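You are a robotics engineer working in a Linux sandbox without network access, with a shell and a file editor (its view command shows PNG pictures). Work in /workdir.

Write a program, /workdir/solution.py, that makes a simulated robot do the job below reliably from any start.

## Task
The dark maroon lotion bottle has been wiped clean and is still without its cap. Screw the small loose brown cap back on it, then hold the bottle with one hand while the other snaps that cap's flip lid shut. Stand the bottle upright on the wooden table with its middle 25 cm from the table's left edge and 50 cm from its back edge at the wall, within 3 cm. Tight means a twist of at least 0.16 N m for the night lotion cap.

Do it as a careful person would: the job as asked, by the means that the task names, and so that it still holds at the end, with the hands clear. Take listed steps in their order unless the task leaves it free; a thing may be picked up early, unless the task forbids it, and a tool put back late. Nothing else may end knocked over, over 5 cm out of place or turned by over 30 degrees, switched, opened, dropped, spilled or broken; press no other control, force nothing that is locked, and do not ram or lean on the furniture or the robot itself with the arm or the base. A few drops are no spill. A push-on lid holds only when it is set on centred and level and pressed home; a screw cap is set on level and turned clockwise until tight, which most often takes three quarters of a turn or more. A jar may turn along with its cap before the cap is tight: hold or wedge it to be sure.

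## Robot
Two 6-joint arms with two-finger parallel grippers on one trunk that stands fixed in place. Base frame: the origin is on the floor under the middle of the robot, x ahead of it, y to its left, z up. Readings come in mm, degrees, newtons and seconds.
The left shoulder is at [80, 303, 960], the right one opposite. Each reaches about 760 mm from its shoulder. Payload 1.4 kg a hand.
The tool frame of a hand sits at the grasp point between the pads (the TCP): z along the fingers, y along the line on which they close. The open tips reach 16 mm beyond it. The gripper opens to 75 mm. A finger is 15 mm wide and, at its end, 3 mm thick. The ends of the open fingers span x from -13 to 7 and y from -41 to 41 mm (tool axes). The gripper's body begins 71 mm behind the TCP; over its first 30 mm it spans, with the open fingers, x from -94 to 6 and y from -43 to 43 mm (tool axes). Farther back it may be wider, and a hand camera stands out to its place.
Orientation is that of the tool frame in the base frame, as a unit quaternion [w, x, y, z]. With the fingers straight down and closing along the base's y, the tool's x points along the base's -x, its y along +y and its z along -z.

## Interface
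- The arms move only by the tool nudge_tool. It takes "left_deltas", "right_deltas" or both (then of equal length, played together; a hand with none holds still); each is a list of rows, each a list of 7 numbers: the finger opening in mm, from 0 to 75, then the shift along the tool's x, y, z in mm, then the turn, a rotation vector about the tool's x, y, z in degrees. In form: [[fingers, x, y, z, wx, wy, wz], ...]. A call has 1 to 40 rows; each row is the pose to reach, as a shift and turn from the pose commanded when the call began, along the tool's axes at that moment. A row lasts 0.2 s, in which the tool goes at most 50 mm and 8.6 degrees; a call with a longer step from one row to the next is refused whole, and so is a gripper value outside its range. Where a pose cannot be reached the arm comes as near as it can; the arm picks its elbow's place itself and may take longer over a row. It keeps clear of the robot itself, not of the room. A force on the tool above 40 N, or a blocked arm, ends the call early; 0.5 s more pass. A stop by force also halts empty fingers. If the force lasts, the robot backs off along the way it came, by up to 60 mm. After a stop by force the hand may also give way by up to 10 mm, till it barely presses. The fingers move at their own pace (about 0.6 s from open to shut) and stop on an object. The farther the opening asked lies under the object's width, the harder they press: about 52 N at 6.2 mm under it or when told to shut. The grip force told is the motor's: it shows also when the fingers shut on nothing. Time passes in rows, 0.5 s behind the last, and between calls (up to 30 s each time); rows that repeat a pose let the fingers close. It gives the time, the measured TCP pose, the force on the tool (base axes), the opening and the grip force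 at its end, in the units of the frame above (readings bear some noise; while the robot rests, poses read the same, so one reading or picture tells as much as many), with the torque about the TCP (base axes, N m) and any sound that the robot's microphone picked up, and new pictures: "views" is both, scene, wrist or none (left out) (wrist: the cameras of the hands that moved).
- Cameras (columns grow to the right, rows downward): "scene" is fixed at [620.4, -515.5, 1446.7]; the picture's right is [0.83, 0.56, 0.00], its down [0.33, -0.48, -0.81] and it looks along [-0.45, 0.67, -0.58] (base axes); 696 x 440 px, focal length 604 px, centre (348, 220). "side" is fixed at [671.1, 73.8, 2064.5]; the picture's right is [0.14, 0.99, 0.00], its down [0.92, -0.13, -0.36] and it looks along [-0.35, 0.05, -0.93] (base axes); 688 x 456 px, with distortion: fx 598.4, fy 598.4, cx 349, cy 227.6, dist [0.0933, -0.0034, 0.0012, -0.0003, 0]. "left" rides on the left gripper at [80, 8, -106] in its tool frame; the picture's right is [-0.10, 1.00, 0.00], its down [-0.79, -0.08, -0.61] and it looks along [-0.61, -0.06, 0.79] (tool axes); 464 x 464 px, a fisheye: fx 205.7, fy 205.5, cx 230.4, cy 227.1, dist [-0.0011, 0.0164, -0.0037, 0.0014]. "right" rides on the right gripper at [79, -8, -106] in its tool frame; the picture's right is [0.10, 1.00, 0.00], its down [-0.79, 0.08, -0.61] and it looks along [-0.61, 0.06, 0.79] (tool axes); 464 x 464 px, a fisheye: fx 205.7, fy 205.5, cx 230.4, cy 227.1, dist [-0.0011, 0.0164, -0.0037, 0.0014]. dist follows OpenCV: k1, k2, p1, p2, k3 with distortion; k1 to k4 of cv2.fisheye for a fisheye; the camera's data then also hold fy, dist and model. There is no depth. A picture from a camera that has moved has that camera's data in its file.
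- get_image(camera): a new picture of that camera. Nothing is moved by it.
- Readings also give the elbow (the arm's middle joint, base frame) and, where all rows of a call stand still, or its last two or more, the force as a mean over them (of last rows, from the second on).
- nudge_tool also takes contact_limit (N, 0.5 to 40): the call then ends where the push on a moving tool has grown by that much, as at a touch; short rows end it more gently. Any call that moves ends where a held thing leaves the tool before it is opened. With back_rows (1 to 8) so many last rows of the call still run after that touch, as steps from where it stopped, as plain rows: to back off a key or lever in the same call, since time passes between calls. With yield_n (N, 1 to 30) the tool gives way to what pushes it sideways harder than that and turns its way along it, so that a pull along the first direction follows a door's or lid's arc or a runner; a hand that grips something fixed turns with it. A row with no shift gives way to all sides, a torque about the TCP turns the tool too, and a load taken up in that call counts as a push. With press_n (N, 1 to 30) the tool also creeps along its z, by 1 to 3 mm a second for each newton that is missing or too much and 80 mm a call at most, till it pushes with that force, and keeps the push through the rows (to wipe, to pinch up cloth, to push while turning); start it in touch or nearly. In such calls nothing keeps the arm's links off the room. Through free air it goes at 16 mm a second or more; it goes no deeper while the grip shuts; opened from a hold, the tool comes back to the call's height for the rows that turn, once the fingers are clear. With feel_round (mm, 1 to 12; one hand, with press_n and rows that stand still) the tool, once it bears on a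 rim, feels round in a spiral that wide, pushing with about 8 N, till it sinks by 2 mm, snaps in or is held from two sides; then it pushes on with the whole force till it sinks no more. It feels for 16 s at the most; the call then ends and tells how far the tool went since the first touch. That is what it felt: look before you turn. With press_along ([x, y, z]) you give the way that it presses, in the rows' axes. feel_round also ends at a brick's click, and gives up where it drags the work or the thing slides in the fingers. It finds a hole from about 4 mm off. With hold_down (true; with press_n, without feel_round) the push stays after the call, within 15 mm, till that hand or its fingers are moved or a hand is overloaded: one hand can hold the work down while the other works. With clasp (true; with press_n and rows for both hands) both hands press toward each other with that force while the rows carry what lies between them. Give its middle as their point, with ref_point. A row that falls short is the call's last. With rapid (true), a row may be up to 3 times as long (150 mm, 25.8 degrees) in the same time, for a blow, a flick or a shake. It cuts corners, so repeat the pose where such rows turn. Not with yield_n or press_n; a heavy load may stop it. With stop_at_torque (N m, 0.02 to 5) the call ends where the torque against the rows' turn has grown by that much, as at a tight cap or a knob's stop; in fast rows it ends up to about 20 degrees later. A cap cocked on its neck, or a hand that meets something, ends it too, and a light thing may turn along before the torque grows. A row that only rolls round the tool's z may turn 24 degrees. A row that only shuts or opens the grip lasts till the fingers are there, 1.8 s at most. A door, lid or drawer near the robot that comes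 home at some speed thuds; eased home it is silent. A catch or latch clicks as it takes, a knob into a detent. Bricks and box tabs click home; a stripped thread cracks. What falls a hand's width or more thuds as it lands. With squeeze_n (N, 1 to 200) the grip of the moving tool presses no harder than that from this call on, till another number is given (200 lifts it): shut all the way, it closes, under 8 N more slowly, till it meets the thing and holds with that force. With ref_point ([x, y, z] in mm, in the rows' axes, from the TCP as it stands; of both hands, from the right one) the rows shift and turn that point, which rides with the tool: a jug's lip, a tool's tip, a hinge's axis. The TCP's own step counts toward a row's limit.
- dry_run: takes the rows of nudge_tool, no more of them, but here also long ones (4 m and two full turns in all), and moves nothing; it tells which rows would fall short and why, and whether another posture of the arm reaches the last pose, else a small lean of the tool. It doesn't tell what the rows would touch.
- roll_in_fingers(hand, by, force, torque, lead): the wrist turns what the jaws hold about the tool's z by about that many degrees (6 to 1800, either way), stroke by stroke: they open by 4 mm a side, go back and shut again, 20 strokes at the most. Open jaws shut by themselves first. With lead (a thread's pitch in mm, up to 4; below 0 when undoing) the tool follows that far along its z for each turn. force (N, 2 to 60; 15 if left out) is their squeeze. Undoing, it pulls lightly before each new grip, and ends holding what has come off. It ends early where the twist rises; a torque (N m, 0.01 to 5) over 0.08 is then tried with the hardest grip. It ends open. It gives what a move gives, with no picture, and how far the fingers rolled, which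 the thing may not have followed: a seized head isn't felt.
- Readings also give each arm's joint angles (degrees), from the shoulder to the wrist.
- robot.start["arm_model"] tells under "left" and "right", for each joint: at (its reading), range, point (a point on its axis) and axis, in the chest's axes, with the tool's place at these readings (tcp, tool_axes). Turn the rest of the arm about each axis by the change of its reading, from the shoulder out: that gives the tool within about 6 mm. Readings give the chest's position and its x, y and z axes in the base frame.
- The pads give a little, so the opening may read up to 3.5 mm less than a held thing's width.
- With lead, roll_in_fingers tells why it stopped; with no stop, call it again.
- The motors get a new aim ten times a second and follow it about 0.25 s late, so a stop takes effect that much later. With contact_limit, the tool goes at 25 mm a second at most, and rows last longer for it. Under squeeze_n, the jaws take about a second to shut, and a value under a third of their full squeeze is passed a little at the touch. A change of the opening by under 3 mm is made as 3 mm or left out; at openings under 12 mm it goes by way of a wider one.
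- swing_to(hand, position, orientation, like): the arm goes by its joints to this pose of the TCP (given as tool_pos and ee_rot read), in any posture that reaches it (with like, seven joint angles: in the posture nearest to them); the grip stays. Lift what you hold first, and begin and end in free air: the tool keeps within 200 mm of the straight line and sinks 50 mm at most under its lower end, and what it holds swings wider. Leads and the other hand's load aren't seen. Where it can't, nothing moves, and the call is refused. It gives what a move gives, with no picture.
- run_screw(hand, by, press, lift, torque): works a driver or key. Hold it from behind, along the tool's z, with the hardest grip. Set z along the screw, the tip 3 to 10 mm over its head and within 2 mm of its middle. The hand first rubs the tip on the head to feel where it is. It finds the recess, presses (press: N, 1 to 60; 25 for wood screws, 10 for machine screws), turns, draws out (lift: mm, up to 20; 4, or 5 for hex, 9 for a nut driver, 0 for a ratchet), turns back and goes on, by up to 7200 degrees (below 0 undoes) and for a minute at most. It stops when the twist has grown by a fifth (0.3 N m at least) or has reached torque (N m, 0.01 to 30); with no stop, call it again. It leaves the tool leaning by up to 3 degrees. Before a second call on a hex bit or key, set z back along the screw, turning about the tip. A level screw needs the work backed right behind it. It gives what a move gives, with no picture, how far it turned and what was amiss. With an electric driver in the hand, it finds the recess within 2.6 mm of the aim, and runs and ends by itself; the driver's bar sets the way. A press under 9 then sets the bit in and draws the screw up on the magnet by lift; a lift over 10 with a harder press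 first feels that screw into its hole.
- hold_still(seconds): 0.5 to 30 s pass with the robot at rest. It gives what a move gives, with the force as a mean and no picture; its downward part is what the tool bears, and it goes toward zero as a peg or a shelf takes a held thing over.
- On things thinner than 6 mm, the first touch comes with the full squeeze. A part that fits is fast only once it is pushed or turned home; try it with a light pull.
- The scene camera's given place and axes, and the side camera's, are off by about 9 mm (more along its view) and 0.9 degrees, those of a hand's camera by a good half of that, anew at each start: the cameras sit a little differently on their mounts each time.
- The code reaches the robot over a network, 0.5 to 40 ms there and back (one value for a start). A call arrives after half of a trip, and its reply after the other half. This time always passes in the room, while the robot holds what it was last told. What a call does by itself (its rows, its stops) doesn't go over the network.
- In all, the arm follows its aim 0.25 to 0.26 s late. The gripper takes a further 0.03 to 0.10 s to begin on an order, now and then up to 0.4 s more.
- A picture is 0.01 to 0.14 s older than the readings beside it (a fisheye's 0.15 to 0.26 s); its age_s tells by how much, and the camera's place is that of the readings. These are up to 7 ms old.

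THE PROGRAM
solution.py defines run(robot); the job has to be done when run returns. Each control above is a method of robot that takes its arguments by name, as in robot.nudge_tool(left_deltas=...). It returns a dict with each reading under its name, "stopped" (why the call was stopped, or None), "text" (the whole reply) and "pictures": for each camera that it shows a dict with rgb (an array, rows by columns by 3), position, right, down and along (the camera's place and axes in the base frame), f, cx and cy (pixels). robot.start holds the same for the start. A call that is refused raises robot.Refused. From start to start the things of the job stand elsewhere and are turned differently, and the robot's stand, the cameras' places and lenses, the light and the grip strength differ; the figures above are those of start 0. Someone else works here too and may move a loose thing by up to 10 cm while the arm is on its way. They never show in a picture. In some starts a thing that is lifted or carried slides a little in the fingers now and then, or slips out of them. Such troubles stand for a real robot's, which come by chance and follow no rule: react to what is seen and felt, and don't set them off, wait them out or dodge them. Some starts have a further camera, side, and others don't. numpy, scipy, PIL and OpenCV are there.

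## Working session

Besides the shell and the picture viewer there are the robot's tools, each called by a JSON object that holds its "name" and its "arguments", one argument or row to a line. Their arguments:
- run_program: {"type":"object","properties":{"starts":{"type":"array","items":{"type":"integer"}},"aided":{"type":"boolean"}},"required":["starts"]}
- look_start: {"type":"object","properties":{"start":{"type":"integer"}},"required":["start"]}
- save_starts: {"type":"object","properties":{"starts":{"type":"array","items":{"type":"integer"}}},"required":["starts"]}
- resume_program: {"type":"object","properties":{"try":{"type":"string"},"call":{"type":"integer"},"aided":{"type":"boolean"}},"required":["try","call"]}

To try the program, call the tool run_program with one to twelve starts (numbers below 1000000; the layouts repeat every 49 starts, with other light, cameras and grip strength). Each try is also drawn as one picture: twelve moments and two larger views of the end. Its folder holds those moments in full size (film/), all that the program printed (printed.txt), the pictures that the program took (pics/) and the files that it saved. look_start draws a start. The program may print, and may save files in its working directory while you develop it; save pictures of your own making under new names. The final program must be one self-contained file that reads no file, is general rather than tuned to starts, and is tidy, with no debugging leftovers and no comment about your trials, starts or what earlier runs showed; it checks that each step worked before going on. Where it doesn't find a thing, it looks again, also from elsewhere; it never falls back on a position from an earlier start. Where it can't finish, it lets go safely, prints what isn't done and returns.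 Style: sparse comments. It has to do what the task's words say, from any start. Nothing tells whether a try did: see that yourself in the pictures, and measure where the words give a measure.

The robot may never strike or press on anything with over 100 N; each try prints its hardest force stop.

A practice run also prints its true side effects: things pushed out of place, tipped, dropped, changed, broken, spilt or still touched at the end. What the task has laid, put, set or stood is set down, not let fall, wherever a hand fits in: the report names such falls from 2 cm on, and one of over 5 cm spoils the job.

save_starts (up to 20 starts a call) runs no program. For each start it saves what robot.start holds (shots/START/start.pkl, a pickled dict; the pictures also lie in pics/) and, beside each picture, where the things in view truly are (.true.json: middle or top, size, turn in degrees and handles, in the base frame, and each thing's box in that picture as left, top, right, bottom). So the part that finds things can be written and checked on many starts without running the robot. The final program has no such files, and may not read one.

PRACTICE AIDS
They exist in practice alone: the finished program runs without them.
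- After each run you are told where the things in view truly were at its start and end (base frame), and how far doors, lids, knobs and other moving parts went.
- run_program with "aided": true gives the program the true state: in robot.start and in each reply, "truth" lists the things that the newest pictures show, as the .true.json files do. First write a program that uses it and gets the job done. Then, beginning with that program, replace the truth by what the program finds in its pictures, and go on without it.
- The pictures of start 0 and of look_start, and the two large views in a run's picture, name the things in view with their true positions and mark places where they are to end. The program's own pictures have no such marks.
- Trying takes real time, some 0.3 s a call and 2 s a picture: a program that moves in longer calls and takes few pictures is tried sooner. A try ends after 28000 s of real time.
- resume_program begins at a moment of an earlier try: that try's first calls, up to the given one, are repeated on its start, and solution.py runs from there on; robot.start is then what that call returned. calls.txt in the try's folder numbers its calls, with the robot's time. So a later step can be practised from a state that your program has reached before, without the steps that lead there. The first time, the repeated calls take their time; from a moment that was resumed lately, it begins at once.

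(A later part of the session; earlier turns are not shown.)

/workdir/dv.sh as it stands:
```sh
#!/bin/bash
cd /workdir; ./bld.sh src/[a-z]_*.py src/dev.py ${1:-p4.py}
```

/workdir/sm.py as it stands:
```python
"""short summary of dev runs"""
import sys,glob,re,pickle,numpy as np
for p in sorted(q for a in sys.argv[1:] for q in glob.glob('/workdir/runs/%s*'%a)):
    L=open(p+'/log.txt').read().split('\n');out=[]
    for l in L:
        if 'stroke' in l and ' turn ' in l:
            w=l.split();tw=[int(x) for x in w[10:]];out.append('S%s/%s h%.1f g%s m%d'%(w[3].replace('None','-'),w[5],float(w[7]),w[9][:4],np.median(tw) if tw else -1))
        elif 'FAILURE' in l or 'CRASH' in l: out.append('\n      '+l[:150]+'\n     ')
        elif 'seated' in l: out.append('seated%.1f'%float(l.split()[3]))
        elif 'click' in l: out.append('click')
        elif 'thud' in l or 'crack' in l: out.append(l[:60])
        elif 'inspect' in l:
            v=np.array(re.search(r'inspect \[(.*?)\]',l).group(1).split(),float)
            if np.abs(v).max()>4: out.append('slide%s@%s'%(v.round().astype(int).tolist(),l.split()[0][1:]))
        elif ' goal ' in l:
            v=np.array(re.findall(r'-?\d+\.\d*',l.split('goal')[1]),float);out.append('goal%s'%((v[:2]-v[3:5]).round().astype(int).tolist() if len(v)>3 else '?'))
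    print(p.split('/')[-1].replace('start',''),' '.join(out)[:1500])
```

{"name": "run_program", "arguments": {
  "starts": [1001,1005,1009,1013,1017,1021,1025,1029,1033,1037,1041,1045]
}}

```text
start 1001: the program ran to its end; ended at 403 s after 353 calls; force stops 0; side effects: none; picture: runs/031_start1001/film.png
truly, at the start (base frame, mm): night lotion bottle middle [637.0, -143.0, 815.0], turned -57.0 degrees; night lotion flip lid middle [550.0, -103.0, 783.0], turned to 100.0 degrees (shut 0.0, open 150.0); wooden table top [830.0, 198.0, 750.0], turned 0.0 degrees; night lotion cap middle [550.0, -124.0, 759.0], turned 0.0 degrees; elbow rub flip lid middle [529.0, 327.0, 893.0], turned to -0.0 degrees (shut 0.0, open 150.0); elbow rub cap middle [529.0, 327.0, 880.0], turned -4.0 degrees; elbow rub bottle middle [529.0, 327.0, 815.0], turned -4.0 degrees; hand lotion flip lid middle [609.0, 342.0, 880.0], turned to -0.0 degrees (shut 0.0, open 150.0); hand lotion cap middle [609.0, 342.0, 868.0], turned 0.0 degrees
truly, at the end (base frame, mm): night lotion bottle middle [445.0, 203.0, 815.0], turned -20.0 degrees; night lotion flip lid middle [445.0, 203.0, 893.0], turned to -0.0 degrees (shut 0.0, open 150.0); wooden table top [830.0, 198.0, 750.0], turned 0.0 degrees; elbow rub flip lid middle [529.0, 327.0, 893.0], turned to -0.0 degrees (shut 0.0, open 150.0); night lotion cap middle [445.0, 203.0, 880.0], turned -45.0 degrees; elbow rub cap middle [529.0, 327.0, 880.0], turned -4.0 degrees; elbow rub bottle middle [529.0, 327.0, 815.0], turned -4.0 degrees; hand lotion flip lid middle [609.0, 342.0, 880.0], turned to -0.0 degrees (shut 0.0, open 150.0); hand lotion cap middle [609.0, 342.0, 868.0], turned 0.0 degrees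; hand lotion bottle middle [609.0, 342.0, 809.0], turned 0.0 degrees; foot talc flip lid middle [684.0, 351.0, 862.0], turned to -0.0 degrees (shut 0.0, open 150.0); foot talc cap middle [684.0, 351.0, 849.0], turned -3.0 degrees; foot talc bottle middle [684.0, 351.0, 800.0], turned -3.0 degrees
truly, parts that move: night lotion flip lid turns from 0 (shut) to 150 (open) degrees: 100 at the start, -0 to 100.4 on the way, -0 at the end; elbow rub flip lid turns from 0 (shut) to 150 (open) degrees: -0 at the start, -0 to -0 on the way, -0 at the end; hand lotion flip lid turns from 0 (shut) to 150 (open) degrees: -0 at the start, -0 to -0 on the way, -0 at the end; foot talc flip lid turns from 0 (shut) to 150 (open) degrees: -0 at the start, -0 to -0 on the way, -0 at the end
Done.

start 1005: the program ran to its end; ended at 356 s after 301 calls; force stops 0; side effects: none; picture: runs/031_start1005/film.png
truly, at the start (base frame, mm): night lotion bottle middle [382.0, -66.0, 815.0], turned -157.0 degrees; night lotion flip lid middle [286.0, 50.0, 783.0], turned to 100.0 degrees (shut 0.0, open 150.0); wooden table top [497.0, -230.0, 750.0], turned -90.0 degrees; night lotion cap middle [265.0, 50.0, 759.0], turned -90.0 degrees; crumpled wet wipe middle [544.0, -276.0, 762.0], its own corners [[478.0, -237.0, 778.0], [510.0, -313.0, 753.0], [580.0, -330.0, 770.0], [569.0, -233.0, 753.0]], 54% lying open; elbow rub cap middle [716.0, 71.0, 880.0], turned -94.0 degrees; plastic basket middle [623.0, -344.0, 788.0], turned -90.0 degrees; folded wet wipe middle [658.0, -270.0, 755.0], its own corners [[625.0, -232.0, 753.0], [624.0, -232.0, 753.0], [625.0, -233.0, 754.0], [626.0, -233.0, 754.0]], 27% lying open; fresh wet wipe middle [589.0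, -391.0, 760.0], its own corners [[514.0, -373.0, 760.0], [514.0, -410.0, 760.0], [664.0, -410.0, 760.0], [664.0, -372.0, 760.0]], 65% lying open; pack of wet wipes middle [590.0, -392.0, 759.0]; elbow rub bottle middle [716.0, 71.0, 815.0], turned -94.0 degrees
truly, at the end (base frame, mm): night lotion bottle middle [498.0, 153.0, 815.0], turned 155.0 degrees; night lotion flip lid middle [498.0, 152.0, 893.0], turned to -0.0 degrees (shut 0.0, open 150.0); wooden table top [497.0, -230.0, 750.0], turned -90.0 degrees; night lotion cap middle [498.0, 153.0, 880.0], turned -41.0 degrees; crumpled wet wipe middle [544.0, -276.0, 762.0], its own corners [[478.0, -237.0, 778.0], [510.0, -313.0, 753.0], [580.0, -330.0, 770.0], [569.0, -233.0, 753.0]], 54% lying open; fresh wet wipe middle [589.0, -391.0, 760.0], its own corners [[514.0, -373.0, 760.0], [514.0, -410.0, 760.0], [664.0, -410.0, 760.0], [664.0, -372.0, 760.0]], 65% lying open; pack of wet wipes middle [590.0, -392.0, 759.0]; plastic basket middle [623.0, -344.0, 788.0], turned -90.0 degrees; dish cloth middle [493.0, -692.0, 751.0], its own corners [[398.0, -593.0, 751.0], [393.0, -781.0, 751.0], [581.0, -788.0, 751.0], [587.0, -600.0, 751.0]], 100% lying open
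truly, parts that move: night lotion flip lid turns from 0 (shut) to 150 (open) degrees: 100 at the start, -0 to 100.4 on the way, -0 at the end; foot talc flip lid turns from 0 (shut) to 150 (open) degrees: -0 at the start, -0 to -0 on the way, -0 at the end; hand lotion flip lid turns from 0 (shut) to 150 (open) degrees: -0 at the start, -0 to -0 on the way, -0 at the end; elbow rub flip lid turns from 0 (shut) to 150 (open) degrees: -0 at the start, -0 to -0 on the way, -0 at the end
Done.

start 1009: the program ran to its end; ended at 359 s after 307 calls; force stops 0; side effects: none; picture: runs/031_start1009/film.png
truly, at the start (base frame, mm): night lotion bottle middle [576.0, -108.0, 815.0], turned 50.0 degrees; night lotion flip lid middle [385.0, 0.0, 783.0], turned to 100.0 degrees (shut 0.0, open 150.0); wooden table top [497.0, -280.0, 750.0], turned -90.0 degrees; night lotion cap middle [364.0, 0.0, 759.0], turned -90.0 degrees; crumpled wet wipe middle [544.0, -326.0, 762.0], its own corners [[478.0, -287.0, 778.0], [510.0, -363.0, 753.0], [580.0, -380.0, 770.0], [569.0, -283.0, 753.0]], 54% lying open
truly, at the end (base frame, mm): night lotion bottle middle [499.0, 102.0, 815.0], turned -23.0 degrees; night lotion flip lid middle [499.0, 102.0, 893.0], turned to -0.0 degrees (shut 0.0, open 150.0); wooden table top [497.0, -280.0, 750.0], turned -90.0 degrees; crumpled wet wipe middle [544.0, -326.0, 762.0], its own corners [[478.0, -287.0, 778.0], [510.0, -363.0, 753.0], [580.0, -380.0, 770.0], [569.0, -283.0, 753.0]], 54% lying open; fresh wet wipe middle [589.0, -441.0, 760.0], its own corners [[514.0, -423.0, 760.0], [514.0, -460.0, 760.0], [664.0, -460.0, 760.0], [664.0, -422.0, 760.0]], 65% lying open; pack of wet wipes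 middle [590.0, -442.0, 759.0]; night lotion cap middle [499.0, 102.0, 880.0], turned -40.0 degrees; plastic basket middle [623.0, -394.0, 788.0], turned -90.0 degrees; folded wet wipe middle [658.0, -320.0, 755.0], its own corners [[625.0, -282.0, 753.0], [624.0, -282.0, 753.0], [625.0, -283.0, 754.0], [626.0, -283.0, 754.0]], 27% lying open
truly, parts that move: night lotion flip lid turns from 0 (shut) to 150 (open) degrees: 100 at the start, -0 to 100.4 on the way, -0 at the end; elbow rub flip lid turns from 0 (shut) to 150 (open) degrees: -0 at the start, -0 to -0 on the way, -0 at the end; hand lotion flip lid turns from 0 (shut) to 150 (open) degrees: -0 at the start, -0 to -0 on the way, -0 at the end; foot talc flip lid turns from 0 (shut) to 150 (open) degrees: -0 at the start, -0 to -0 on the way, -0 at the end
Done.

start 1013: the program ran to its end; ended at 361 s after 306 calls; force stops 0; side effects: none; picture: runs/031_start1013/film.png
truly, at the start (base frame, mm): night lotion bottle middle [568.0, -100.0, 815.0], turned 20.0 degrees; night lotion flip lid middle [559.0, 0.0, 783.0], turned to 100.0 degrees (shut 0.0, open 150.0); wooden table top [597.0, -280.0, 750.0], turned -90.0 degrees; night lotion cap middle [538.0, 0.0, 759.0], turned -90.0 degrees
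truly, at the end (base frame, mm): night lotion bottle middle [605.0, 101.0, 815.0], turned -26.0 degrees; night lotion flip lid middle [605.0, 101.0, 893.0], turned to -0.0 degrees (shut 0.0, open 150.0); wooden table top [597.0, -280.0, 750.0], turned -90.0 degrees; crumpled wet wipe middle [644.0, -326.0, 762.0], its own corners [[578.0, -287.0, 778.0], [610.0, -363.0, 753.0], [680.0, -380.0, 770.0], [669.0, -283.0, 753.0]], 54% lying open
truly, parts that move: night lotion flip lid turns from 0 (shut) to 150 (open) degrees: 100 at the start, -0 to 100.4 on the way, -0 at the end; hand lotion flip lid turns from 0 (shut) to 150 (open) degrees: -0 at the start, -0 to -0 on the way, -0 at the end; foot talc flip lid turns from 0 (shut) to 150 (open) degrees: -0 at the start, -0 to -0 on the way, -0 at the end; elbow rub flip lid turns from 0 (shut) to 150 (open) degrees: -0 at the start, -0 to -0 on the way, -0 at the end
Done.

start 1017: the program ran to its end; ended at 318 s after 274 calls; force stops 0; side effects: none; picture: runs/031_start1017/film.png
truly, at the start (base frame, mm): night lotion bottle middle [399.0, -105.0, 815.0], turned 152.0 degrees; night lotion flip lid middle [321.0, 29.0, 783.0], turned to 100.0 degrees (shut 0.0, open 150.0); wooden table top [497.0, -330.0, 750.0], turned -90.0 degrees; night lotion cap middle [300.0, 29.0, 759.0], turned -90.0 degrees; crumpled wet wipe middle [544.0, -376.0, 762.0], its own corners [[478.0, -337.0, 778.0], [510.0, -413.0, 753.0], [580.0, -430.0, 770.0], [569.0, -333.0, 753.0]], 54% lying open; fresh wet wipe middle [589.0, -491.0, 760.0], its own corners [[514.0, -473.0, 760.0], [514.0, -510.0, 760.0], [664.0, -510.0, 760.0], [664.0, -472.0, 760.0]], 65% lying open; pack of wet wipes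 middle [590.0, -492.0, 759.0]; plastic basket middle [623.0, -444.0, 788.0], turned -90.0 degrees
truly, at the end (base frame, mm): night lotion bottle middle [496.0, 51.0, 815.0], turned 154.0 degrees; night lotion flip lid middle [496.0, 51.0, 893.0], turned to -0.0 degrees (shut 0.0, open 150.0); wooden table top [497.0, -330.0, 750.0], turned -90.0 degrees; crumpled wet wipe middle [544.0, -376.0, 762.0], its own corners [[478.0, -337.0, 778.0], [510.0, -413.0, 753.0], [580.0, -430.0, 770.0], [569.0, -333.0, 753.0]], 54% lying open; fresh wet wipe middle [589.0, -491.0, 760.0], its own corners [[514.0, -473.0, 760.0], [514.0, -510.0, 760.0], [664.0, -510.0, 760.0], [664.0, -472.0, 760.0]], 65% lying open; pack of wet wipes middle [590.0, -492.0, 759.0]; plastic basket middle [623.0, -444.0, 788.0], turned -90.0 degrees; night lotion cap middle [496.0, 51.0, 880.0], turned -41.0 degrees; folded wet wipe middle [658.0, -370.0, 755.0], its own corners [[625.0, -332.0, 753.0], [624.0, -332.0, 753.0], [625.0, -333.0, 754.0], [626.0, -333.0, 754.0]], 27% lying open
truly, parts that move: night lotion flip lid turns from 0 (shut) to 150 (open) degrees: 100 at the start, -0 to 100.5 on the way, -0 at the end; elbow rub flip lid turns from 0 (shut) to 150 (open) degrees: -0 at the start, -0 to -0 on the way, -0 at the end; hand lotion flip lid turns from 0 (shut) to 150 (open) degrees: -0 at the start, -0 to -0 on the way, -0 at the end; foot talc flip lid turns from 0 (shut) to 150 (open) degrees: -0 at the start, -0 to -0 on the way, -0 at the end
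Done.

start 1021: the program ran to its end; ended at 363 s after 314 calls; force stops 0; side effects: none; picture: runs/031_start1021/film.png
truly, at the start (base frame, mm): night lotion bottle middle [488.0, -165.0, 815.0], turned -141.0 degrees; night lotion flip lid middle [371.0, -4.0, 783.0], turned to 100.0 degrees (shut 0.0, open 150.0); wooden table top [547.0, -230.0, 750.0], turned -90.0 degrees; night lotion cap middle [350.0, -4.0, 759.0], turned -90.0 degrees; dish cloth middle [543.0, -692.0, 751.0], its own corners [[448.0, -593.0, 751.0], [443.0, -781.0, 751.0], [631.0, -788.0, 751.0], [637.0, -600.0, 751.0]], 100% lying open
truly, at the end (base frame, mm): night lotion bottle middle [551.0, 153.0, 815.0], turned -14.0 degrees; night lotion flip lid middle [551.0, 153.0, 893.0], turned to -0.0 degrees (shut 0.0, open 150.0); wooden table top [547.0, -230.0, 750.0], turned -90.0 degrees; night lotion cap middle [551.0, 153.0, 880.0], turned -39.0 degrees; crumpled wet wipe middle [594.0, -276.0, 762.0], its own corners [[528.0, -237.0, 778.0], [560.0, -313.0, 753.0], [630.0, -330.0, 770.0], [619.0, -233.0, 753.0]], 54% lying open; fresh wet wipe middle [639.0, -391.0, 760.0], its own corners [[564.0, -373.0, 760.0], [564.0, -410.0, 760.0], [714.0, -410.0, 760.0], [714.0, -372.0, 760.0]], 65% lying open; pack of wet wipes middle [640.0, -392.0, 759.0]
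truly, parts that move: night lotion flip lid turns from 0 (shut) to 150 (open) degrees: 100 at the start, -0 to 100.4 on the way, -0 at the end; elbow rub flip lid turns from 0 (shut) to 150 (open) degrees: -0 at the start, -0 to -0 on the way, -0 at the end; hand lotion flip lid turns from 0 (shut) to 150 (open) degrees: -0 at the start, -0 to -0 on the way, -0 at the end; foot talc flip lid turns from 0 (shut) to 150 (open) degrees: -0 at the start, -0 to -0 on the way, -0 at the end
Done.

start 1025: the program ran to its end; ended at 413 s after 363 calls; force stops 0; side effects: none; picture: runs/031_start1025/film.png
truly, at the start (base frame, mm): night lotion bottle middle [502.0, 72.0, 815.0], turned 123.0 degrees; night lotion flip lid middle [371.0, 190.0, 783.0], turned to 100.0 degrees (shut 0.0, open 150.0); wooden table top [547.0, -230.0, 750.0], turned -90.0 degrees; night lotion cap middle [350.0, 190.0, 759.0], turned -90.0 degrees; crumpled wet wipe middle [594.0, -276.0, 762.0], its own corners [[528.0, -237.0, 778.0], [560.0, -313.0, 753.0], [630.0, -330.0, 770.0], [619.0, -233.0, 753.0]], 54% lying open; fresh wet wipe middle [639.0, -391.0, 760.0], its own corners [[564.0, -373.0, 760.0], [564.0, -410.0, 760.0], [714.0, -410.0, 760.0], [714.0, -372.0, 760.0]], 65% lying open; pack of wet wipes middle [640.0, -392.0, 759.0]; plastic basket middle [673.0, -344.0, 788.0], turned -90.0 degrees
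truly, at the end (base frame, mm): night lotion bottle middle [554.0, 155.0, 815.0], turned 158.0 degrees; night lotion flip lid middle [554.0, 155.0, 893.0], turned to -0.0 degrees (shut 0.0, open 150.0); wooden table top [547.0, -230.0, 750.0], turned -90.0 degrees; night lotion cap middle [554.0, 155.0, 880.0], turned -79.0 degrees; crumpled wet wipe middle [594.0, -276.0, 762.0], its own corners [[528.0, -237.0, 778.0], [560.0, -313.0, 753.0], [630.0, -330.0, 770.0], [619.0, -233.0, 753.0]], 54% lying open; fresh wet wipe middle [639.0, -391.0, 760.0], its own corners [[564.0, -373.0, 760.0], [564.0, -410.0, 760.0], [714.0, -410.0, 760.0], [714.0, -372.0, 760.0]], 65% lying open; pack of wet wipes middle [640.0, -392.0, 759.0]; plastic basket middle [673.0, -344.0, 788.0], turned -90.0 degrees; dish cloth middle [543.0, -692.0, 751.0], its own corners [[448.0, -593.0, 751.0], [443.0, -781.0, 751.0], [631.0, -788.0, 751.0], [637.0, -600.0, 751.0]], 100% lying open
truly, parts that move: night lotion flip lid turns from 0 (shut) to 150 (open) degrees: 100 at the start, -0 to 100.5 on the way, -0 at the end; elbow rub flip lid turns from 0 (shut) to 150 (open) degrees: -0 at the start, -0 to -0 on the way, -0 at the end; hand lotion flip lid turns from 0 (shut) to 150 (open) degrees: -0 at the start, -0 to -0 on the way, -0 at the end; foot talc flip lid turns from 0 (shut) to 150 (open) degrees: -0 at the start, -0 to -0 on the way, -0 at the end
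Done.

start 1029: the program ran to its end; ended at 366 s after 311 calls; force stops 0; side effects: none; picture: runs/031_start1029/film.png
truly, at the start (base frame, mm): night lotion bottle middle [422.0, 16.0, 815.0], turned 22.0 degrees; night lotion flip lid middle [228.0, 158.0, 783.0], turned to 100.0 degrees (shut 0.0, open 150.0); wooden table top [585.0, 118.0, 750.0], turned -45.0 degrees; elbow rub flip lid middle [517.0, 476.0, 893.0], turned to -0.0 degrees (shut 0.0, open 150.0); elbow rub cap middle [518.0, 477.0, 880.0], turned -49.0 degrees; elbow rub bottle middle [518.0, 477.0, 815.0], turned -49.0 degrees; hand lotion flip lid middle [585.0, 430.0, 880.0], turned to -0.0 degrees (shut 0.0, open 150.0); hand lotion cap middle [585.0, 431.0, 868.0], turned -45.0 degrees; hand lotion bottle middle [585.0, 431.0, 809.0], turned -45.0 degrees; foot talc flip lid middle [644.0, 384.0, 862.0], turned to -0.0 degrees (shut 0.0, open 150.0); foot talc cap middle [644.0, 384.0, 849.0], turned -48.0 degrees; foot talc bottle middle [644.0, 384.0, 800.0], turned -48.0 degrees; night lotion cap middle [214.0, 143.0, 759.0], turned -45.0 degrees
truly, at the end (base frame, mm): night lotion bottle middle [316.0, 393.0, 815.0], turned -19.0 degrees; night lotion flip lid middle [316.0, 393.0, 893.0], turned to -0.0 degrees (shut 0.0, open 150.0); wooden table top [585.0, 118.0, 750.0], turned -45.0 degrees; night lotion cap middle [316.0, 393.0, 880.0], turned -35.0 degrees; elbow rub flip lid middle [517.0, 476.0, 893.0], turned to -0.0 degrees (shut 0.0, open 150.0); elbow rub cap middle [518.0, 477.0, 880.0], turned -49.0 degrees; elbow rub bottle middle [518.0, 477.0, 815.0], turned -49.0 degrees; hand lotion flip lid middle [585.0, 430.0, 880.0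], turned to -0.0 degrees (shut 0.0, open 150.0); hand lotion cap middle [585.0, 431.0, 868.0], turned -45.0 degrees; hand lotion bottle middle [585.0, 431.0, 809.0], turned -45.0 degrees; foot talc flip lid middle [644.0, 384.0, 862.0], turned to -0.0 degrees (shut 0.0, open 150.0); foot talc cap middle [644.0, 384.0, 849.0], turned -48.0 degrees; foot talc bottle middle [644.0, 384.0, 800.0], turned -48.0 degrees
truly, parts that move: night lotion flip lid turns from 0 (shut) to 150 (open) degrees: 100 at the start, -0 to 100.4 on the way, -0 at the end; elbow rub flip lid turns from 0 (shut) to 150 (open) degrees: -0 at the start, -0 to -0 on the way, -0 at the end; hand lotion flip lid turns from 0 (shut) to 150 (open) degrees: -0 at the start, -0 to -0 on the way, -0 at the end; foot talc flip lid turns from 0 (shut) to 150 (open) degrees: -0 at the start, -0 to -0 on the way, -0 at the end
Done.

start 1033: the program ran to its end; ended at 346 s after 294 calls; force stops 0; side effects: none; picture: runs/031_start1033/film.png
truly, at the start (base frame, mm): night lotion bottle middle [494.0, 63.0, 815.0], turned 1.0 degrees; night lotion flip lid middle [321.0, 155.0, 783.0], turned to 100.0 degrees (shut 0.0, open 150.0); wooden table top [497.0, -280.0, 750.0], turned -90.0 degrees; night lotion cap middle [300.0, 155.0, 759.0], turned -90.0 degrees
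truly, at the end (base frame, mm): night lotion bottle middle [494.0, 102.0, 815.0], turned -27.0 degrees; night lotion flip lid middle [494.0, 101.0, 893.0], turned to -0.0 degrees (shut 0.0, open 150.0); wooden table top [497.0, -280.0, 750.0], turned -90.0 degrees; crumpled wet wipe middle [544.0, -326.0, 762.0], its own corners [[478.0, -287.0, 778.0], [510.0, -363.0, 753.0], [580.0, -380.0, 770.0], [569.0, -283.0, 753.0]], 54% lying open; night lotion cap middle [494.0, 102.0, 880.0], turned -39.0 degrees; fresh wet wipe middle [589.0, -441.0, 760.0], its own corners [[514.0, -423.0, 760.0], [514.0, -460.0, 760.0], [664.0, -460.0, 760.0], [664.0, -422.0, 760.0]], 65% lying open; pack of wet wipes middle [590.0, -442.0, 759.0]; plastic basket middle [623.0, -394.0, 788.0], turned -90.0 degrees; folded wet wipe middle [658.0, -320.0, 755.0], its own corners [[625.0, -282.0, 753.0], [624.0, -282.0, 753.0], [625.0, -283.0, 754.0], [626.0, -283.0, 754.0]], 27% lying open
truly, parts that move: night lotion flip lid turns from 0 (shut) to 150 (open) degrees: 100 at the start, -0 to 100.4 on the way, -0 at the end; elbow rub flip lid turns from 0 (shut) to 150 (open) degrees: -0 at the start, -0 to -0 on the way, -0 at the end; hand lotion flip lid turns from 0 (shut) to 150 (open) degrees: -0 at the start, -0 to -0 on the way, -0 at the end; foot talc flip lid turns from 0 (shut) to 150 (open) degrees: -0 at the start, -0 to -0 on the way, -0 at the end
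Done.

start 1037: the program ran to its end; ended at 357 s after 306 calls; force stops 0; side effects: none; picture: runs/031_start1037/film.png
truly, at the start (base frame, mm): night lotion bottle middle [262.0, -98.0, 815.0], turned 55.0 degrees; night lotion flip lid middle [289.0, 50.0, 783.0], turned to 100.0 degrees (shut 0.0, open 150.0); wooden table top [498.0, -230.0, 750.0], turned -90.0 degrees; night lotion cap middle [268.0, 50.0, 759.0], turned -90.0 degrees; crumpled wet wipe middle [544.0, -276.0, 762.0], its own corners [[478.0, -237.0, 778.0], [510.0, -313.0, 753.0], [580.0, -330.0, 770.0], [569.0, -233.0, 753.0]], 54% lying open; elbow rub flip lid middle [719.0, 71.0, 893.0], turned to -0.0 degrees (shut 0.0, open 150.0); elbow rub cap middle [719.0, 71.0, 880.0], turned -94.0 degrees
truly, at the end (base frame, mm): night lotion bottle middle [502.0, 154.0, 815.0], turned 148.0 degrees; night lotion flip lid middle [502.0, 154.0, 893.0], turned to -0.0 degrees (shut 0.0, open 150.0); wooden table top [498.0, -230.0, 750.0], turned -90.0 degrees; night lotion cap middle [502.0, 154.0, 880.0], turned -43.0 degrees; crumpled wet wipe middle [544.0, -276.0, 762.0], its own corners [[478.0, -237.0, 778.0], [510.0, -313.0, 753.0], [580.0, -330.0, 770.0], [569.0, -233.0, 753.0]], 54% lying open; fresh wet wipe middle [590.0, -391.0, 760.0], its own corners [[514.0, -372.0, 760.0], [515.0, -410.0, 760.0], [665.0, -410.0, 760.0], [664.0, -372.0, 760.0]], 65% lying open; pack of wet wipes middle [590.0, -392.0, 759.0]; plastic basket middle [623.0, -343.0, 788.0], turned -90.0 degrees; dish cloth middle [493.0, -692.0, 751.0], its own corners [[398.0, -593.0, 751.0], [393.0, -781.0, 751.0], [581.0, -788.0, 751.0], [587.0, -600.0, 751.0]], 100% lying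 open
truly, parts that move: night lotion flip lid turns from 0 (shut) to 150 (open) degrees: 100 at the start, -0 to 100.4 on the way, -0 at the end; elbow rub flip lid turns from 0 (shut) to 150 (open) degrees: -0 at the start, -0 to -0 on the way, -0 at the end; hand lotion flip lid turns from 0 (shut) to 150 (open) degrees: -0 at the start, -0 to -0 on the way, -0 at the end; foot talc flip lid turns from 0 (shut) to 150 (open) degrees: -0 at the start, -0 to -0 on the way, -0 at the end
Done.

start 1041: the program ran to its end; ended at 353 s after 306 calls; force stops 0; side effects: none; picture: runs/031_start1041/film.png
truly, at the start (base frame, mm): night lotion bottle middle [397.0, -144.0, 815.0], turned -168.0 degrees; night lotion flip lid middle [321.0, -30.0, 783.0], turned to 100.0 degrees (shut 0.0, open 150.0); wooden table top [497.0, -230.0, 750.0], turned -90.0 degrees; night lotion cap middle [300.0, -30.0, 759.0], turned -90.0 degrees; crumpled wet wipe middle [544.0, -276.0, 762.0], its own corners [[478.0, -237.0, 778.0], [510.0, -313.0, 753.0], [580.0, -330.0, 770.0], [569.0, -233.0, 753.0]], 54% lying open
truly, at the end (base frame, mm): night lotion bottle middle [505.0, 152.0, 815.0], turned 156.0 degrees; night lotion flip lid middle [505.0, 151.0, 893.0], turned to -0.0 degrees (shut 0.0, open 150.0); wooden table top [497.0, -230.0, 750.0], turned -90.0 degrees; night lotion cap middle [505.0, 152.0, 880.0], turned -39.0 degrees; crumpled wet wipe middle [544.0, -276.0, 762.0], its own corners [[478.0, -237.0, 778.0], [510.0, -313.0, 753.0], [580.0, -330.0, 770.0], [569.0, -233.0, 753.0]], 54% lying open; fresh wet wipe middle [589.0, -391.0, 760.0], its own corners [[514.0, -373.0, 760.0], [514.0, -410.0, 760.0], [664.0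, -410.0, 760.0], [664.0, -372.0, 760.0]], 65% lying open; pack of wet wipes middle [590.0, -392.0, 759.0]; plastic basket middle [623.0, -344.0, 788.0], turned -90.0 degrees; dish cloth middle [493.0, -692.0, 751.0], its own corners [[398.0, -593.0, 751.0], [393.0, -781.0, 751.0], [581.0, -788.0, 751.0], [587.0, -600.0, 751.0]], 100% lying open
truly, parts that move: night lotion flip lid turns from 0 (shut) to 150 (open) degrees: 100 at the start, -0 to 100.4 on the way, -0 at the end; elbow rub flip lid turns from 0 (shut) to 150 (open) degrees: -0 at the start, -0 to -0 on the way, -0 at the end; hand lotion flip lid turns from 0 (shut) to 150 (open) degrees: -0 at the start, -0 to -0 on the way, -0 at the end; foot talc flip lid turns from 0 (shut) to 150 (open) degrees: -0 at the start, -0 to -0 on the way, -0 at the end
Done.

start 1045: the program ran to its end; ended at 364 s after 319 calls; force stops 0; side effects: none; picture: runs/031_start1045/film.png
truly, at the start (base frame, mm): night lotion bottle middle [417.0, 26.0, 815.0], turned 77.0 degrees; night lotion flip lid middle [421.0, 151.0, 783.0], turned to 100.0 degrees (shut 0.0, open 150.0); wooden table top [597.0, -280.0, 750.0], turned -90.0 degrees; night lotion cap middle [400.0, 151.0, 759.0], turned -90.0 degrees; crumpled wet wipe middle [644.0, -326.0, 762.0], its own corners [[578.0, -287.0, 778.0], [610.0, -363.0, 753.0], [680.0, -380.0, 770.0], [669.0, -283.0, 753.0]], 54% lying open
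truly, at the end (base frame, mm): night lotion bottle middle [606.0, 101.0, 815.0], turned 148.0 degrees; night lotion flip lid middle [606.0, 100.0, 893.0], turned to -0.0 degrees (shut 0.0, open 150.0); wooden table top [597.0, -280.0, 750.0], turned -90.0 degrees; crumpled wet wipe middle [644.0, -326.0, 762.0], its own corners [[578.0, -287.0, 778.0], [610.0, -363.0, 753.0], [680.0, -380.0, 770.0], [669.0, -283.0, 753.0]], 54% lying open
truly, parts that move: night lotion flip lid turns from 0 (shut) to 150 (open) degrees: 100 at the start, -0 to 100.4 on the way, -0 at the end; elbow rub flip lid turns from 0 (shut) to 150 (open) degrees: -0 at the start, -0 to -0 on the way, -0 at the end; hand lotion flip lid turns from 0 (shut) to 150 (open) degrees: -0 at the start, -0 to -0 on the way, -0 at the end; foot talc flip lid turns from 0 (shut) to 150 (open) degrees: -0 at the start, -0 to -0 on the way, -0 at the end
Done.
```

```bash
cd /workdir && ls runs/031_start1025 | head; wc -l runs/031_start1025/calls.txt; sed -n '205,330p' runs/031_start1025/calls.txt | cut -c1-100 | awk '{printf "%s | ", $0; if (NR%2==0) print ""}' | head -70; grep -h -i "crack\|thud" runs/031_*/calls.txt runs/031_*/printed.txt | head
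```

```text
calls.txt
film
film.png
pics
printed.txt
solution.py
363 runs/031_start1025/calls.txt
205 229.9 s nudge_tool | 206 230.8 s nudge_tool | 
207 231.8 s nudge_tool | 208 232.7 s nudge_tool | 
209 233.8 s hold_still | 210 233.8 s get_image | 
211 234.9 s nudge_tool | 212 235.8 s nudge_tool | 
213 236.8 s nudge_tool | 214 237.7 s nudge_tool | 
215 238.7 s nudge_tool | 216 239.6 s nudge_tool | 
217 240.6 s nudge_tool | 218 241.5 s nudge_tool | 
219 242.5 s nudge_tool | 220 243.4 s nudge_tool | 
221 244.4 s nudge_tool | 222 245.3 s nudge_tool | 
223 246.3 s nudge_tool | 224 247.2 s nudge_tool | 
225 248.2 s nudge_tool | 226 249.1 s nudge_tool | 
227 250.1 s nudge_tool | 228 251.0 s nudge_tool | 
229 252.0 s nudge_tool | 230 252.9 s nudge_tool | 
231 253.9 s nudge_tool | 232 254.8 s nudge_tool | 
233 255.8 s nudge_tool | 234 256.7 s nudge_tool | 
235 258.1 s nudge_tool | 236 259.8 s nudge_tool | 
237 265.8 s nudge_tool | 238 266.8 s hold_still | 
239 266.9 s get_image | 240 269.2 s nudge_tool | 
241 270.2 s hold_still | 242 270.3 s get_image | 
243 271.4 s nudge_tool | 244 272.9 s nudge_tool | 
245 273.9 s nudge_tool | 246 274.8 s nudge_tool | 
247 275.8 s nudge_tool | 248 276.7 s nudge_tool | 
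249 277.7 s nudge_tool | 250 278.6 s nudge_tool | 
251 279.6 s nudge_tool | 252 280.5 s nudge_tool | 
253 281.5 s nudge_tool | 254 282.4 s nudge_tool | 
255 283.4 s nudge_tool | 256 284.3 s nudge_tool | 
257 285.3 s nudge_tool | 258 286.2 s nudge_tool | 
259 287.2 s nudge_tool | 260 288.1 s nudge_tool | 
261 289.1 s nudge_tool | 262 290.0 s nudge_tool | 
263 291.0 s nudge_tool | 264 291.9 s nudge_tool | 
265 292.9 s nudge_tool | 266 293.8 s nudge_tool | 
267 294.8 s nudge_tool | 268 295.7 s nudge_tool | 
269 296.7 s nudge_tool | 270 297.6 s nudge_tool | 
271 298.6 s nudge_tool | 272 299.5 s nudge_tool | 
273 300.5 s nudge_tool | 274 301.4 s nudge_tool | 
275 302.4 s nudge_tool | 276 303.3 s nudge_tool | 
277 304.7 s nudge_tool | 278 306.4 s nudge_tool | 
279 312.4 s nudge_tool | 280 313.5 s hold_still | 
281 313.5 s get_image | 282 315.8 s nudge_tool | 
283 316.9 s hold_still | 284 316.9 s get_image | 
285 318.0 s nudge_tool | 286 319.6 s nudge_tool | 
287 320.5 s nudge_tool | 288 321.5 s nudge_tool | 
289 322.4 s nudge_tool | 290 323.4 s nudge_tool | 
291 324.3 s nudge_tool | 292 325.4 s nudge_tool | 
293 326.3 s nudge_tool | 294 327.3 s nudge_tool | 
295 328.2 s nudge_tool | 296 329.2 s nudge_tool | 
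297 330.1 s nudge_tool | 298 331.1 s nudge_tool | 
299 332.0 s nudge_tool | 300 333.0 s nudge_tool | 
301 334.7 s nudge_tool | 302 336.5 s nudge_tool | 
303 337.4 s nudge_tool | 304 338.5 s hold_still | 
305 338.5 s get_image | 306 340.6 s nudge_tool | 
307 341.7 s hold_still | 308 341.7 s get_image | 
309 342.9 s nudge_tool | 310 344.3 s nudge_tool | 
311 345.2 s nudge_tool | 312 346.2 s nudge_tool | 
313 347.1 s nudge_tool | 314 348.5 s nudge_tool | 
315 350.2 s nudge_tool | 316 351.2 s nudge_tool | 
317 352.2 s hold_still | 318 352.3 s get_image | 
319 354.6 s nudge_tool | 320 355.5 s nudge_tool | 
321 357.1 s nudge_tool | 322 360.8 s nudge_tool | 
323 362.4 s nudge_tool | 324 363.5 s nudge_tool | 
325 366.7 s nudge_tool | 326 367.7 s nudge_tool | 
327 369.0 s nudge_tool | 328 371.2 s nudge_tool | 
329 372.2 s hold_still | 330 372.2 s get_image | 
```

View /workdir/runs/031_start1025/film.png

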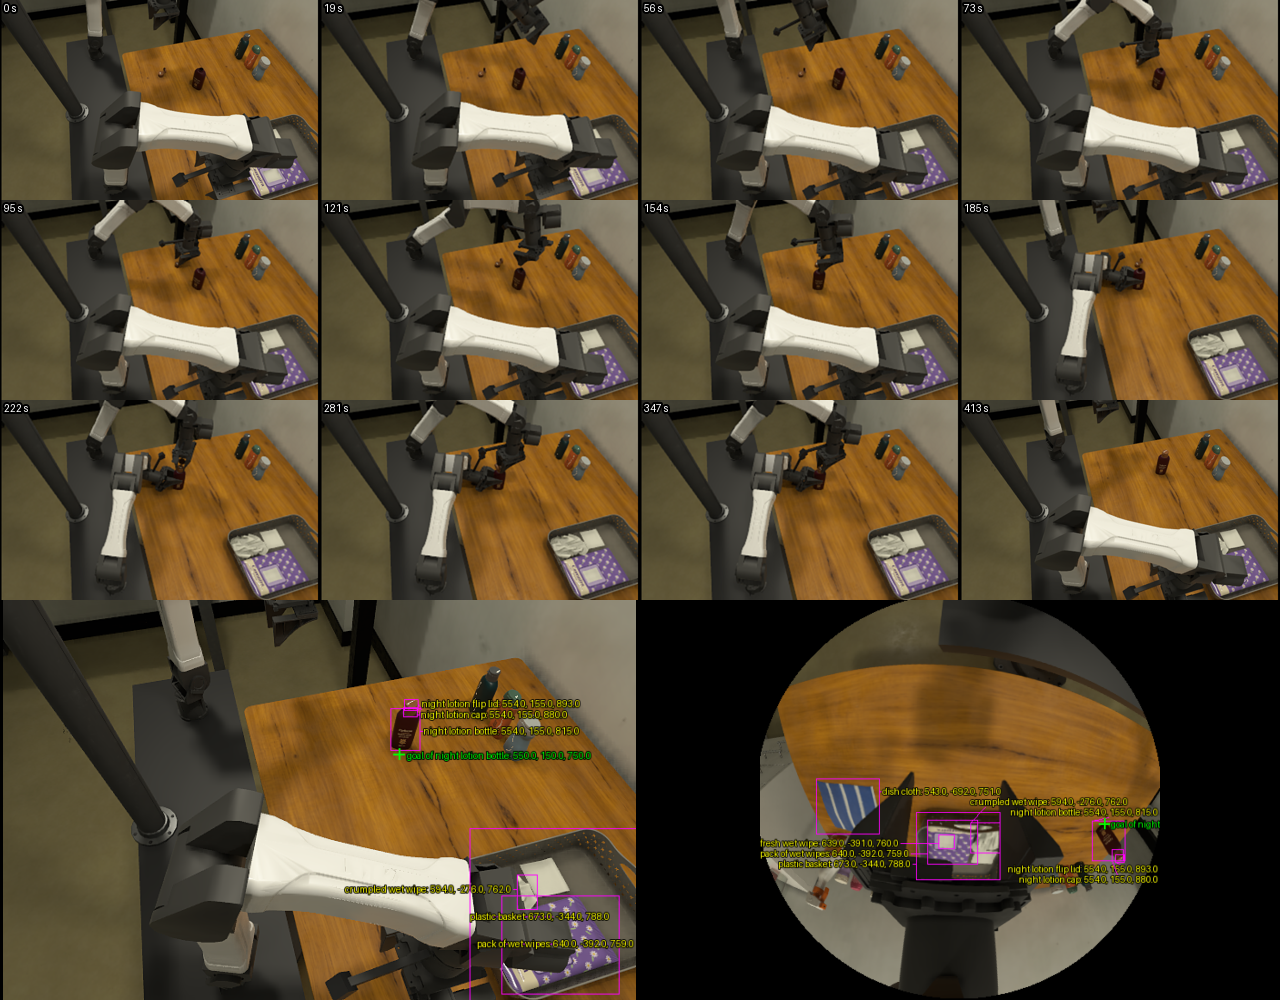

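```bash
cd /workdir && ./dv.sh && wc -l solution.py
```

```text
1944 solution.py
```

{"name": "run_program", "arguments": {
  "starts": [1025],
  "aided": true
}}

```text
start 1025: the program ran to its end; ended at 356 s after 308 calls; force stops 0; side effects: none; picture: runs/032_start1025/film.png
truly, at the start (base frame, mm): night lotion bottle middle [502.0, 72.0, 815.0], turned 123.0 degrees; night lotion flip lid middle [371.0, 190.0, 783.0], turned to 100.0 degrees (shut 0.0, open 150.0); wooden table top [547.0, -230.0, 750.0], turned -90.0 degrees; night lotion cap middle [350.0, 190.0, 759.0], turned -90.0 degrees; crumpled wet wipe middle [594.0, -276.0, 762.0], its own corners [[528.0, -237.0, 778.0], [560.0, -313.0, 753.0], [630.0, -330.0, 770.0], [619.0, -233.0, 753.0]], 54% lying open; fresh wet wipe middle [639.0, -391.0, 760.0], its own corners [[564.0, -373.0, 760.0], [564.0, -410.0, 760.0], [714.0, -410.0, 760.0], [714.0, -372.0, 760.0]], 65% lying open; pack of wet wipes middle [640.0, -392.0, 759.0]; plastic basket middle [673.0, -344.0, 788.0], turned -90.0 degrees
truly, at the end (base frame, mm): night lotion bottle middle [554.0, 155.0, 815.0], turned 157.0 degrees; night lotion flip lid middle [554.0, 154.0, 893.0], turned to -0.0 degrees (shut 0.0, open 150.0); wooden table top [547.0, -230.0, 750.0], turned -90.0 degrees; night lotion cap middle [554.0, 155.0, 880.0], turned -59.0 degrees; crumpled wet wipe middle [594.0, -276.0, 762.0], its own corners [[528.0, -237.0, 778.0], [560.0, -313.0, 753.0], [630.0, -330.0, 770.0], [619.0, -233.0, 753.0]], 54% lying open; fresh wet wipe middle [639.0, -391.0, 760.0], its own corners [[564.0, -373.0, 760.0], [564.0, -410.0, 760.0], [714.0, -410.0, 760.0], [714.0, -372.0, 760.0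]], 65% lying open; pack of wet wipes middle [640.0, -392.0, 759.0]; plastic basket middle [673.0, -344.0, 788.0], turned -90.0 degrees
truly, parts that move: night lotion flip lid turns from 0 (shut) to 150 (open) degrees: 100 at the start, -0 to 100.4 on the way, -0 at the end; elbow rub flip lid turns from 0 (shut) to 150 (open) degrees: -0 at the start, -0 to -0 on the way, -0 at the end; hand lotion flip lid turns from 0 (shut) to 150 (open) degrees: -0 at the start, -0 to -0 on the way, -0 at the end; foot talc flip lid turns from 0 (shut) to 150 (open) degrees: -0 at the start, -0 to -0 on the way, -0 at the end
Done.
```

```bash
cd /workdir && cp bak/final_031.py solution.py; python3 sm.py 032; grep -n "stroke\|seated\|sight cap\|neck" runs/032_start1025/log.txt | cut -c1-230
```

```text
032_1025 goal[2, 3] S-/52 h-5.4 g29.6 m8 seated-5.3 S-/182 h-5.1 g29.6 m7 S-/372 h-11.0 g29.3 m9 S14/386 h-9.3 g29.1 m36 click
53:[138 163]    neck 1.35 (401.0 89.4 750.5 y-20 t0.0) T(408 90 750 y161 t1) cap (403.0 91.1 903.7 y55 t0.2) T(410 92 902 y56 t1)
55:[143 167]    neck 1.37 (402.1 89.9 750.4 y-20 t0.0) T(408 90 750 y161 t1) cap (401.2 91.0 882.4 y55 t0.4) T(408 92 881 y56 t1)
56:[147 170]    neck 1.34 (402.1 90.5 750.4 y-21 t0.0) T(408 90 750 y161 t1) cap (401.7 88.9 884.8 y55 t0.1) T(408 90 883 y56 t1)
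57:[151 174]    neck 1.36 (402.5 90.8 750.3 y-22 t0.0) T(408 90 750 y161 t1) cap (400.8 89.3 884.8 y55 t0.2) T(407 90 883 y56 t1)
58:[155 178]    neck 1.32 (402.2 90.8 750.2 y-22 t0.0) T(408 90 750 y161 t1) cap (402.1 91.8 883.6 y55 t0.1) T(409 93 882 y56 t1)
59:[159 181]    neck 1.38 (402.3 90.7 750.2 y-23 t0.0) T(408 90 750 y161 t1) cap (403.5 91.6 883.5 y55 t0.3) T(410 92 882 y56 t1)
60:[170 192] stroke None turn 52 h -5.38 g 29.60 1 7 5 6 11 8 9 8 8 10
62:[172 194] seated -5.31 (400.2 88.9 874.9 y4 t0.6)
63:[195 216] stroke None turn 182 h -5.10 g 29.60 8 9 7 7 6 9 10 0 3 8 4 9 6 9 7 7 9 5 9 7 6 9 6
65:[201 227]    sight cap 1.27 (400.9 90.1 872.5 y-120 t0.0) T(406 91 873 y-125 t1)
66:[204 230]    sight cap 1.53 (400.5 91.4 872.5 y-121 t0.0) T(406 91 873 y-125 t1)
67:[239 264] stroke None turn 372 h -11.04 g 29.30 8 11 1 9 5 6 12 9 6 8 8 9 10 7 12 8 10 8 10 9 11 10 11 8 4 11 8 9 4 8 15 21 27
69:[245 275]    sight cap 1.59 (402.2 89.8 872.5 y48 t0.0) T(408 90 871 y46 t0)
70:[248 279]    sight cap 1.68 (401.8 89.2 872.5 y46 t0.0) T(408 90 871 y46 t0)
71:[257 288] stroke 14 turn 386 h -9.32 g 29.10 28 33 34 39 38 36 58
74:[263 294]    sight cap 1.66 (402.2 88.8 872.5 y36 t0.0) T(408 90 871 y36 t0)
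```

```bash
cd /workdir && cmp solution.py runs/031_start1025/solution.py && echo same
```

```text
same
```

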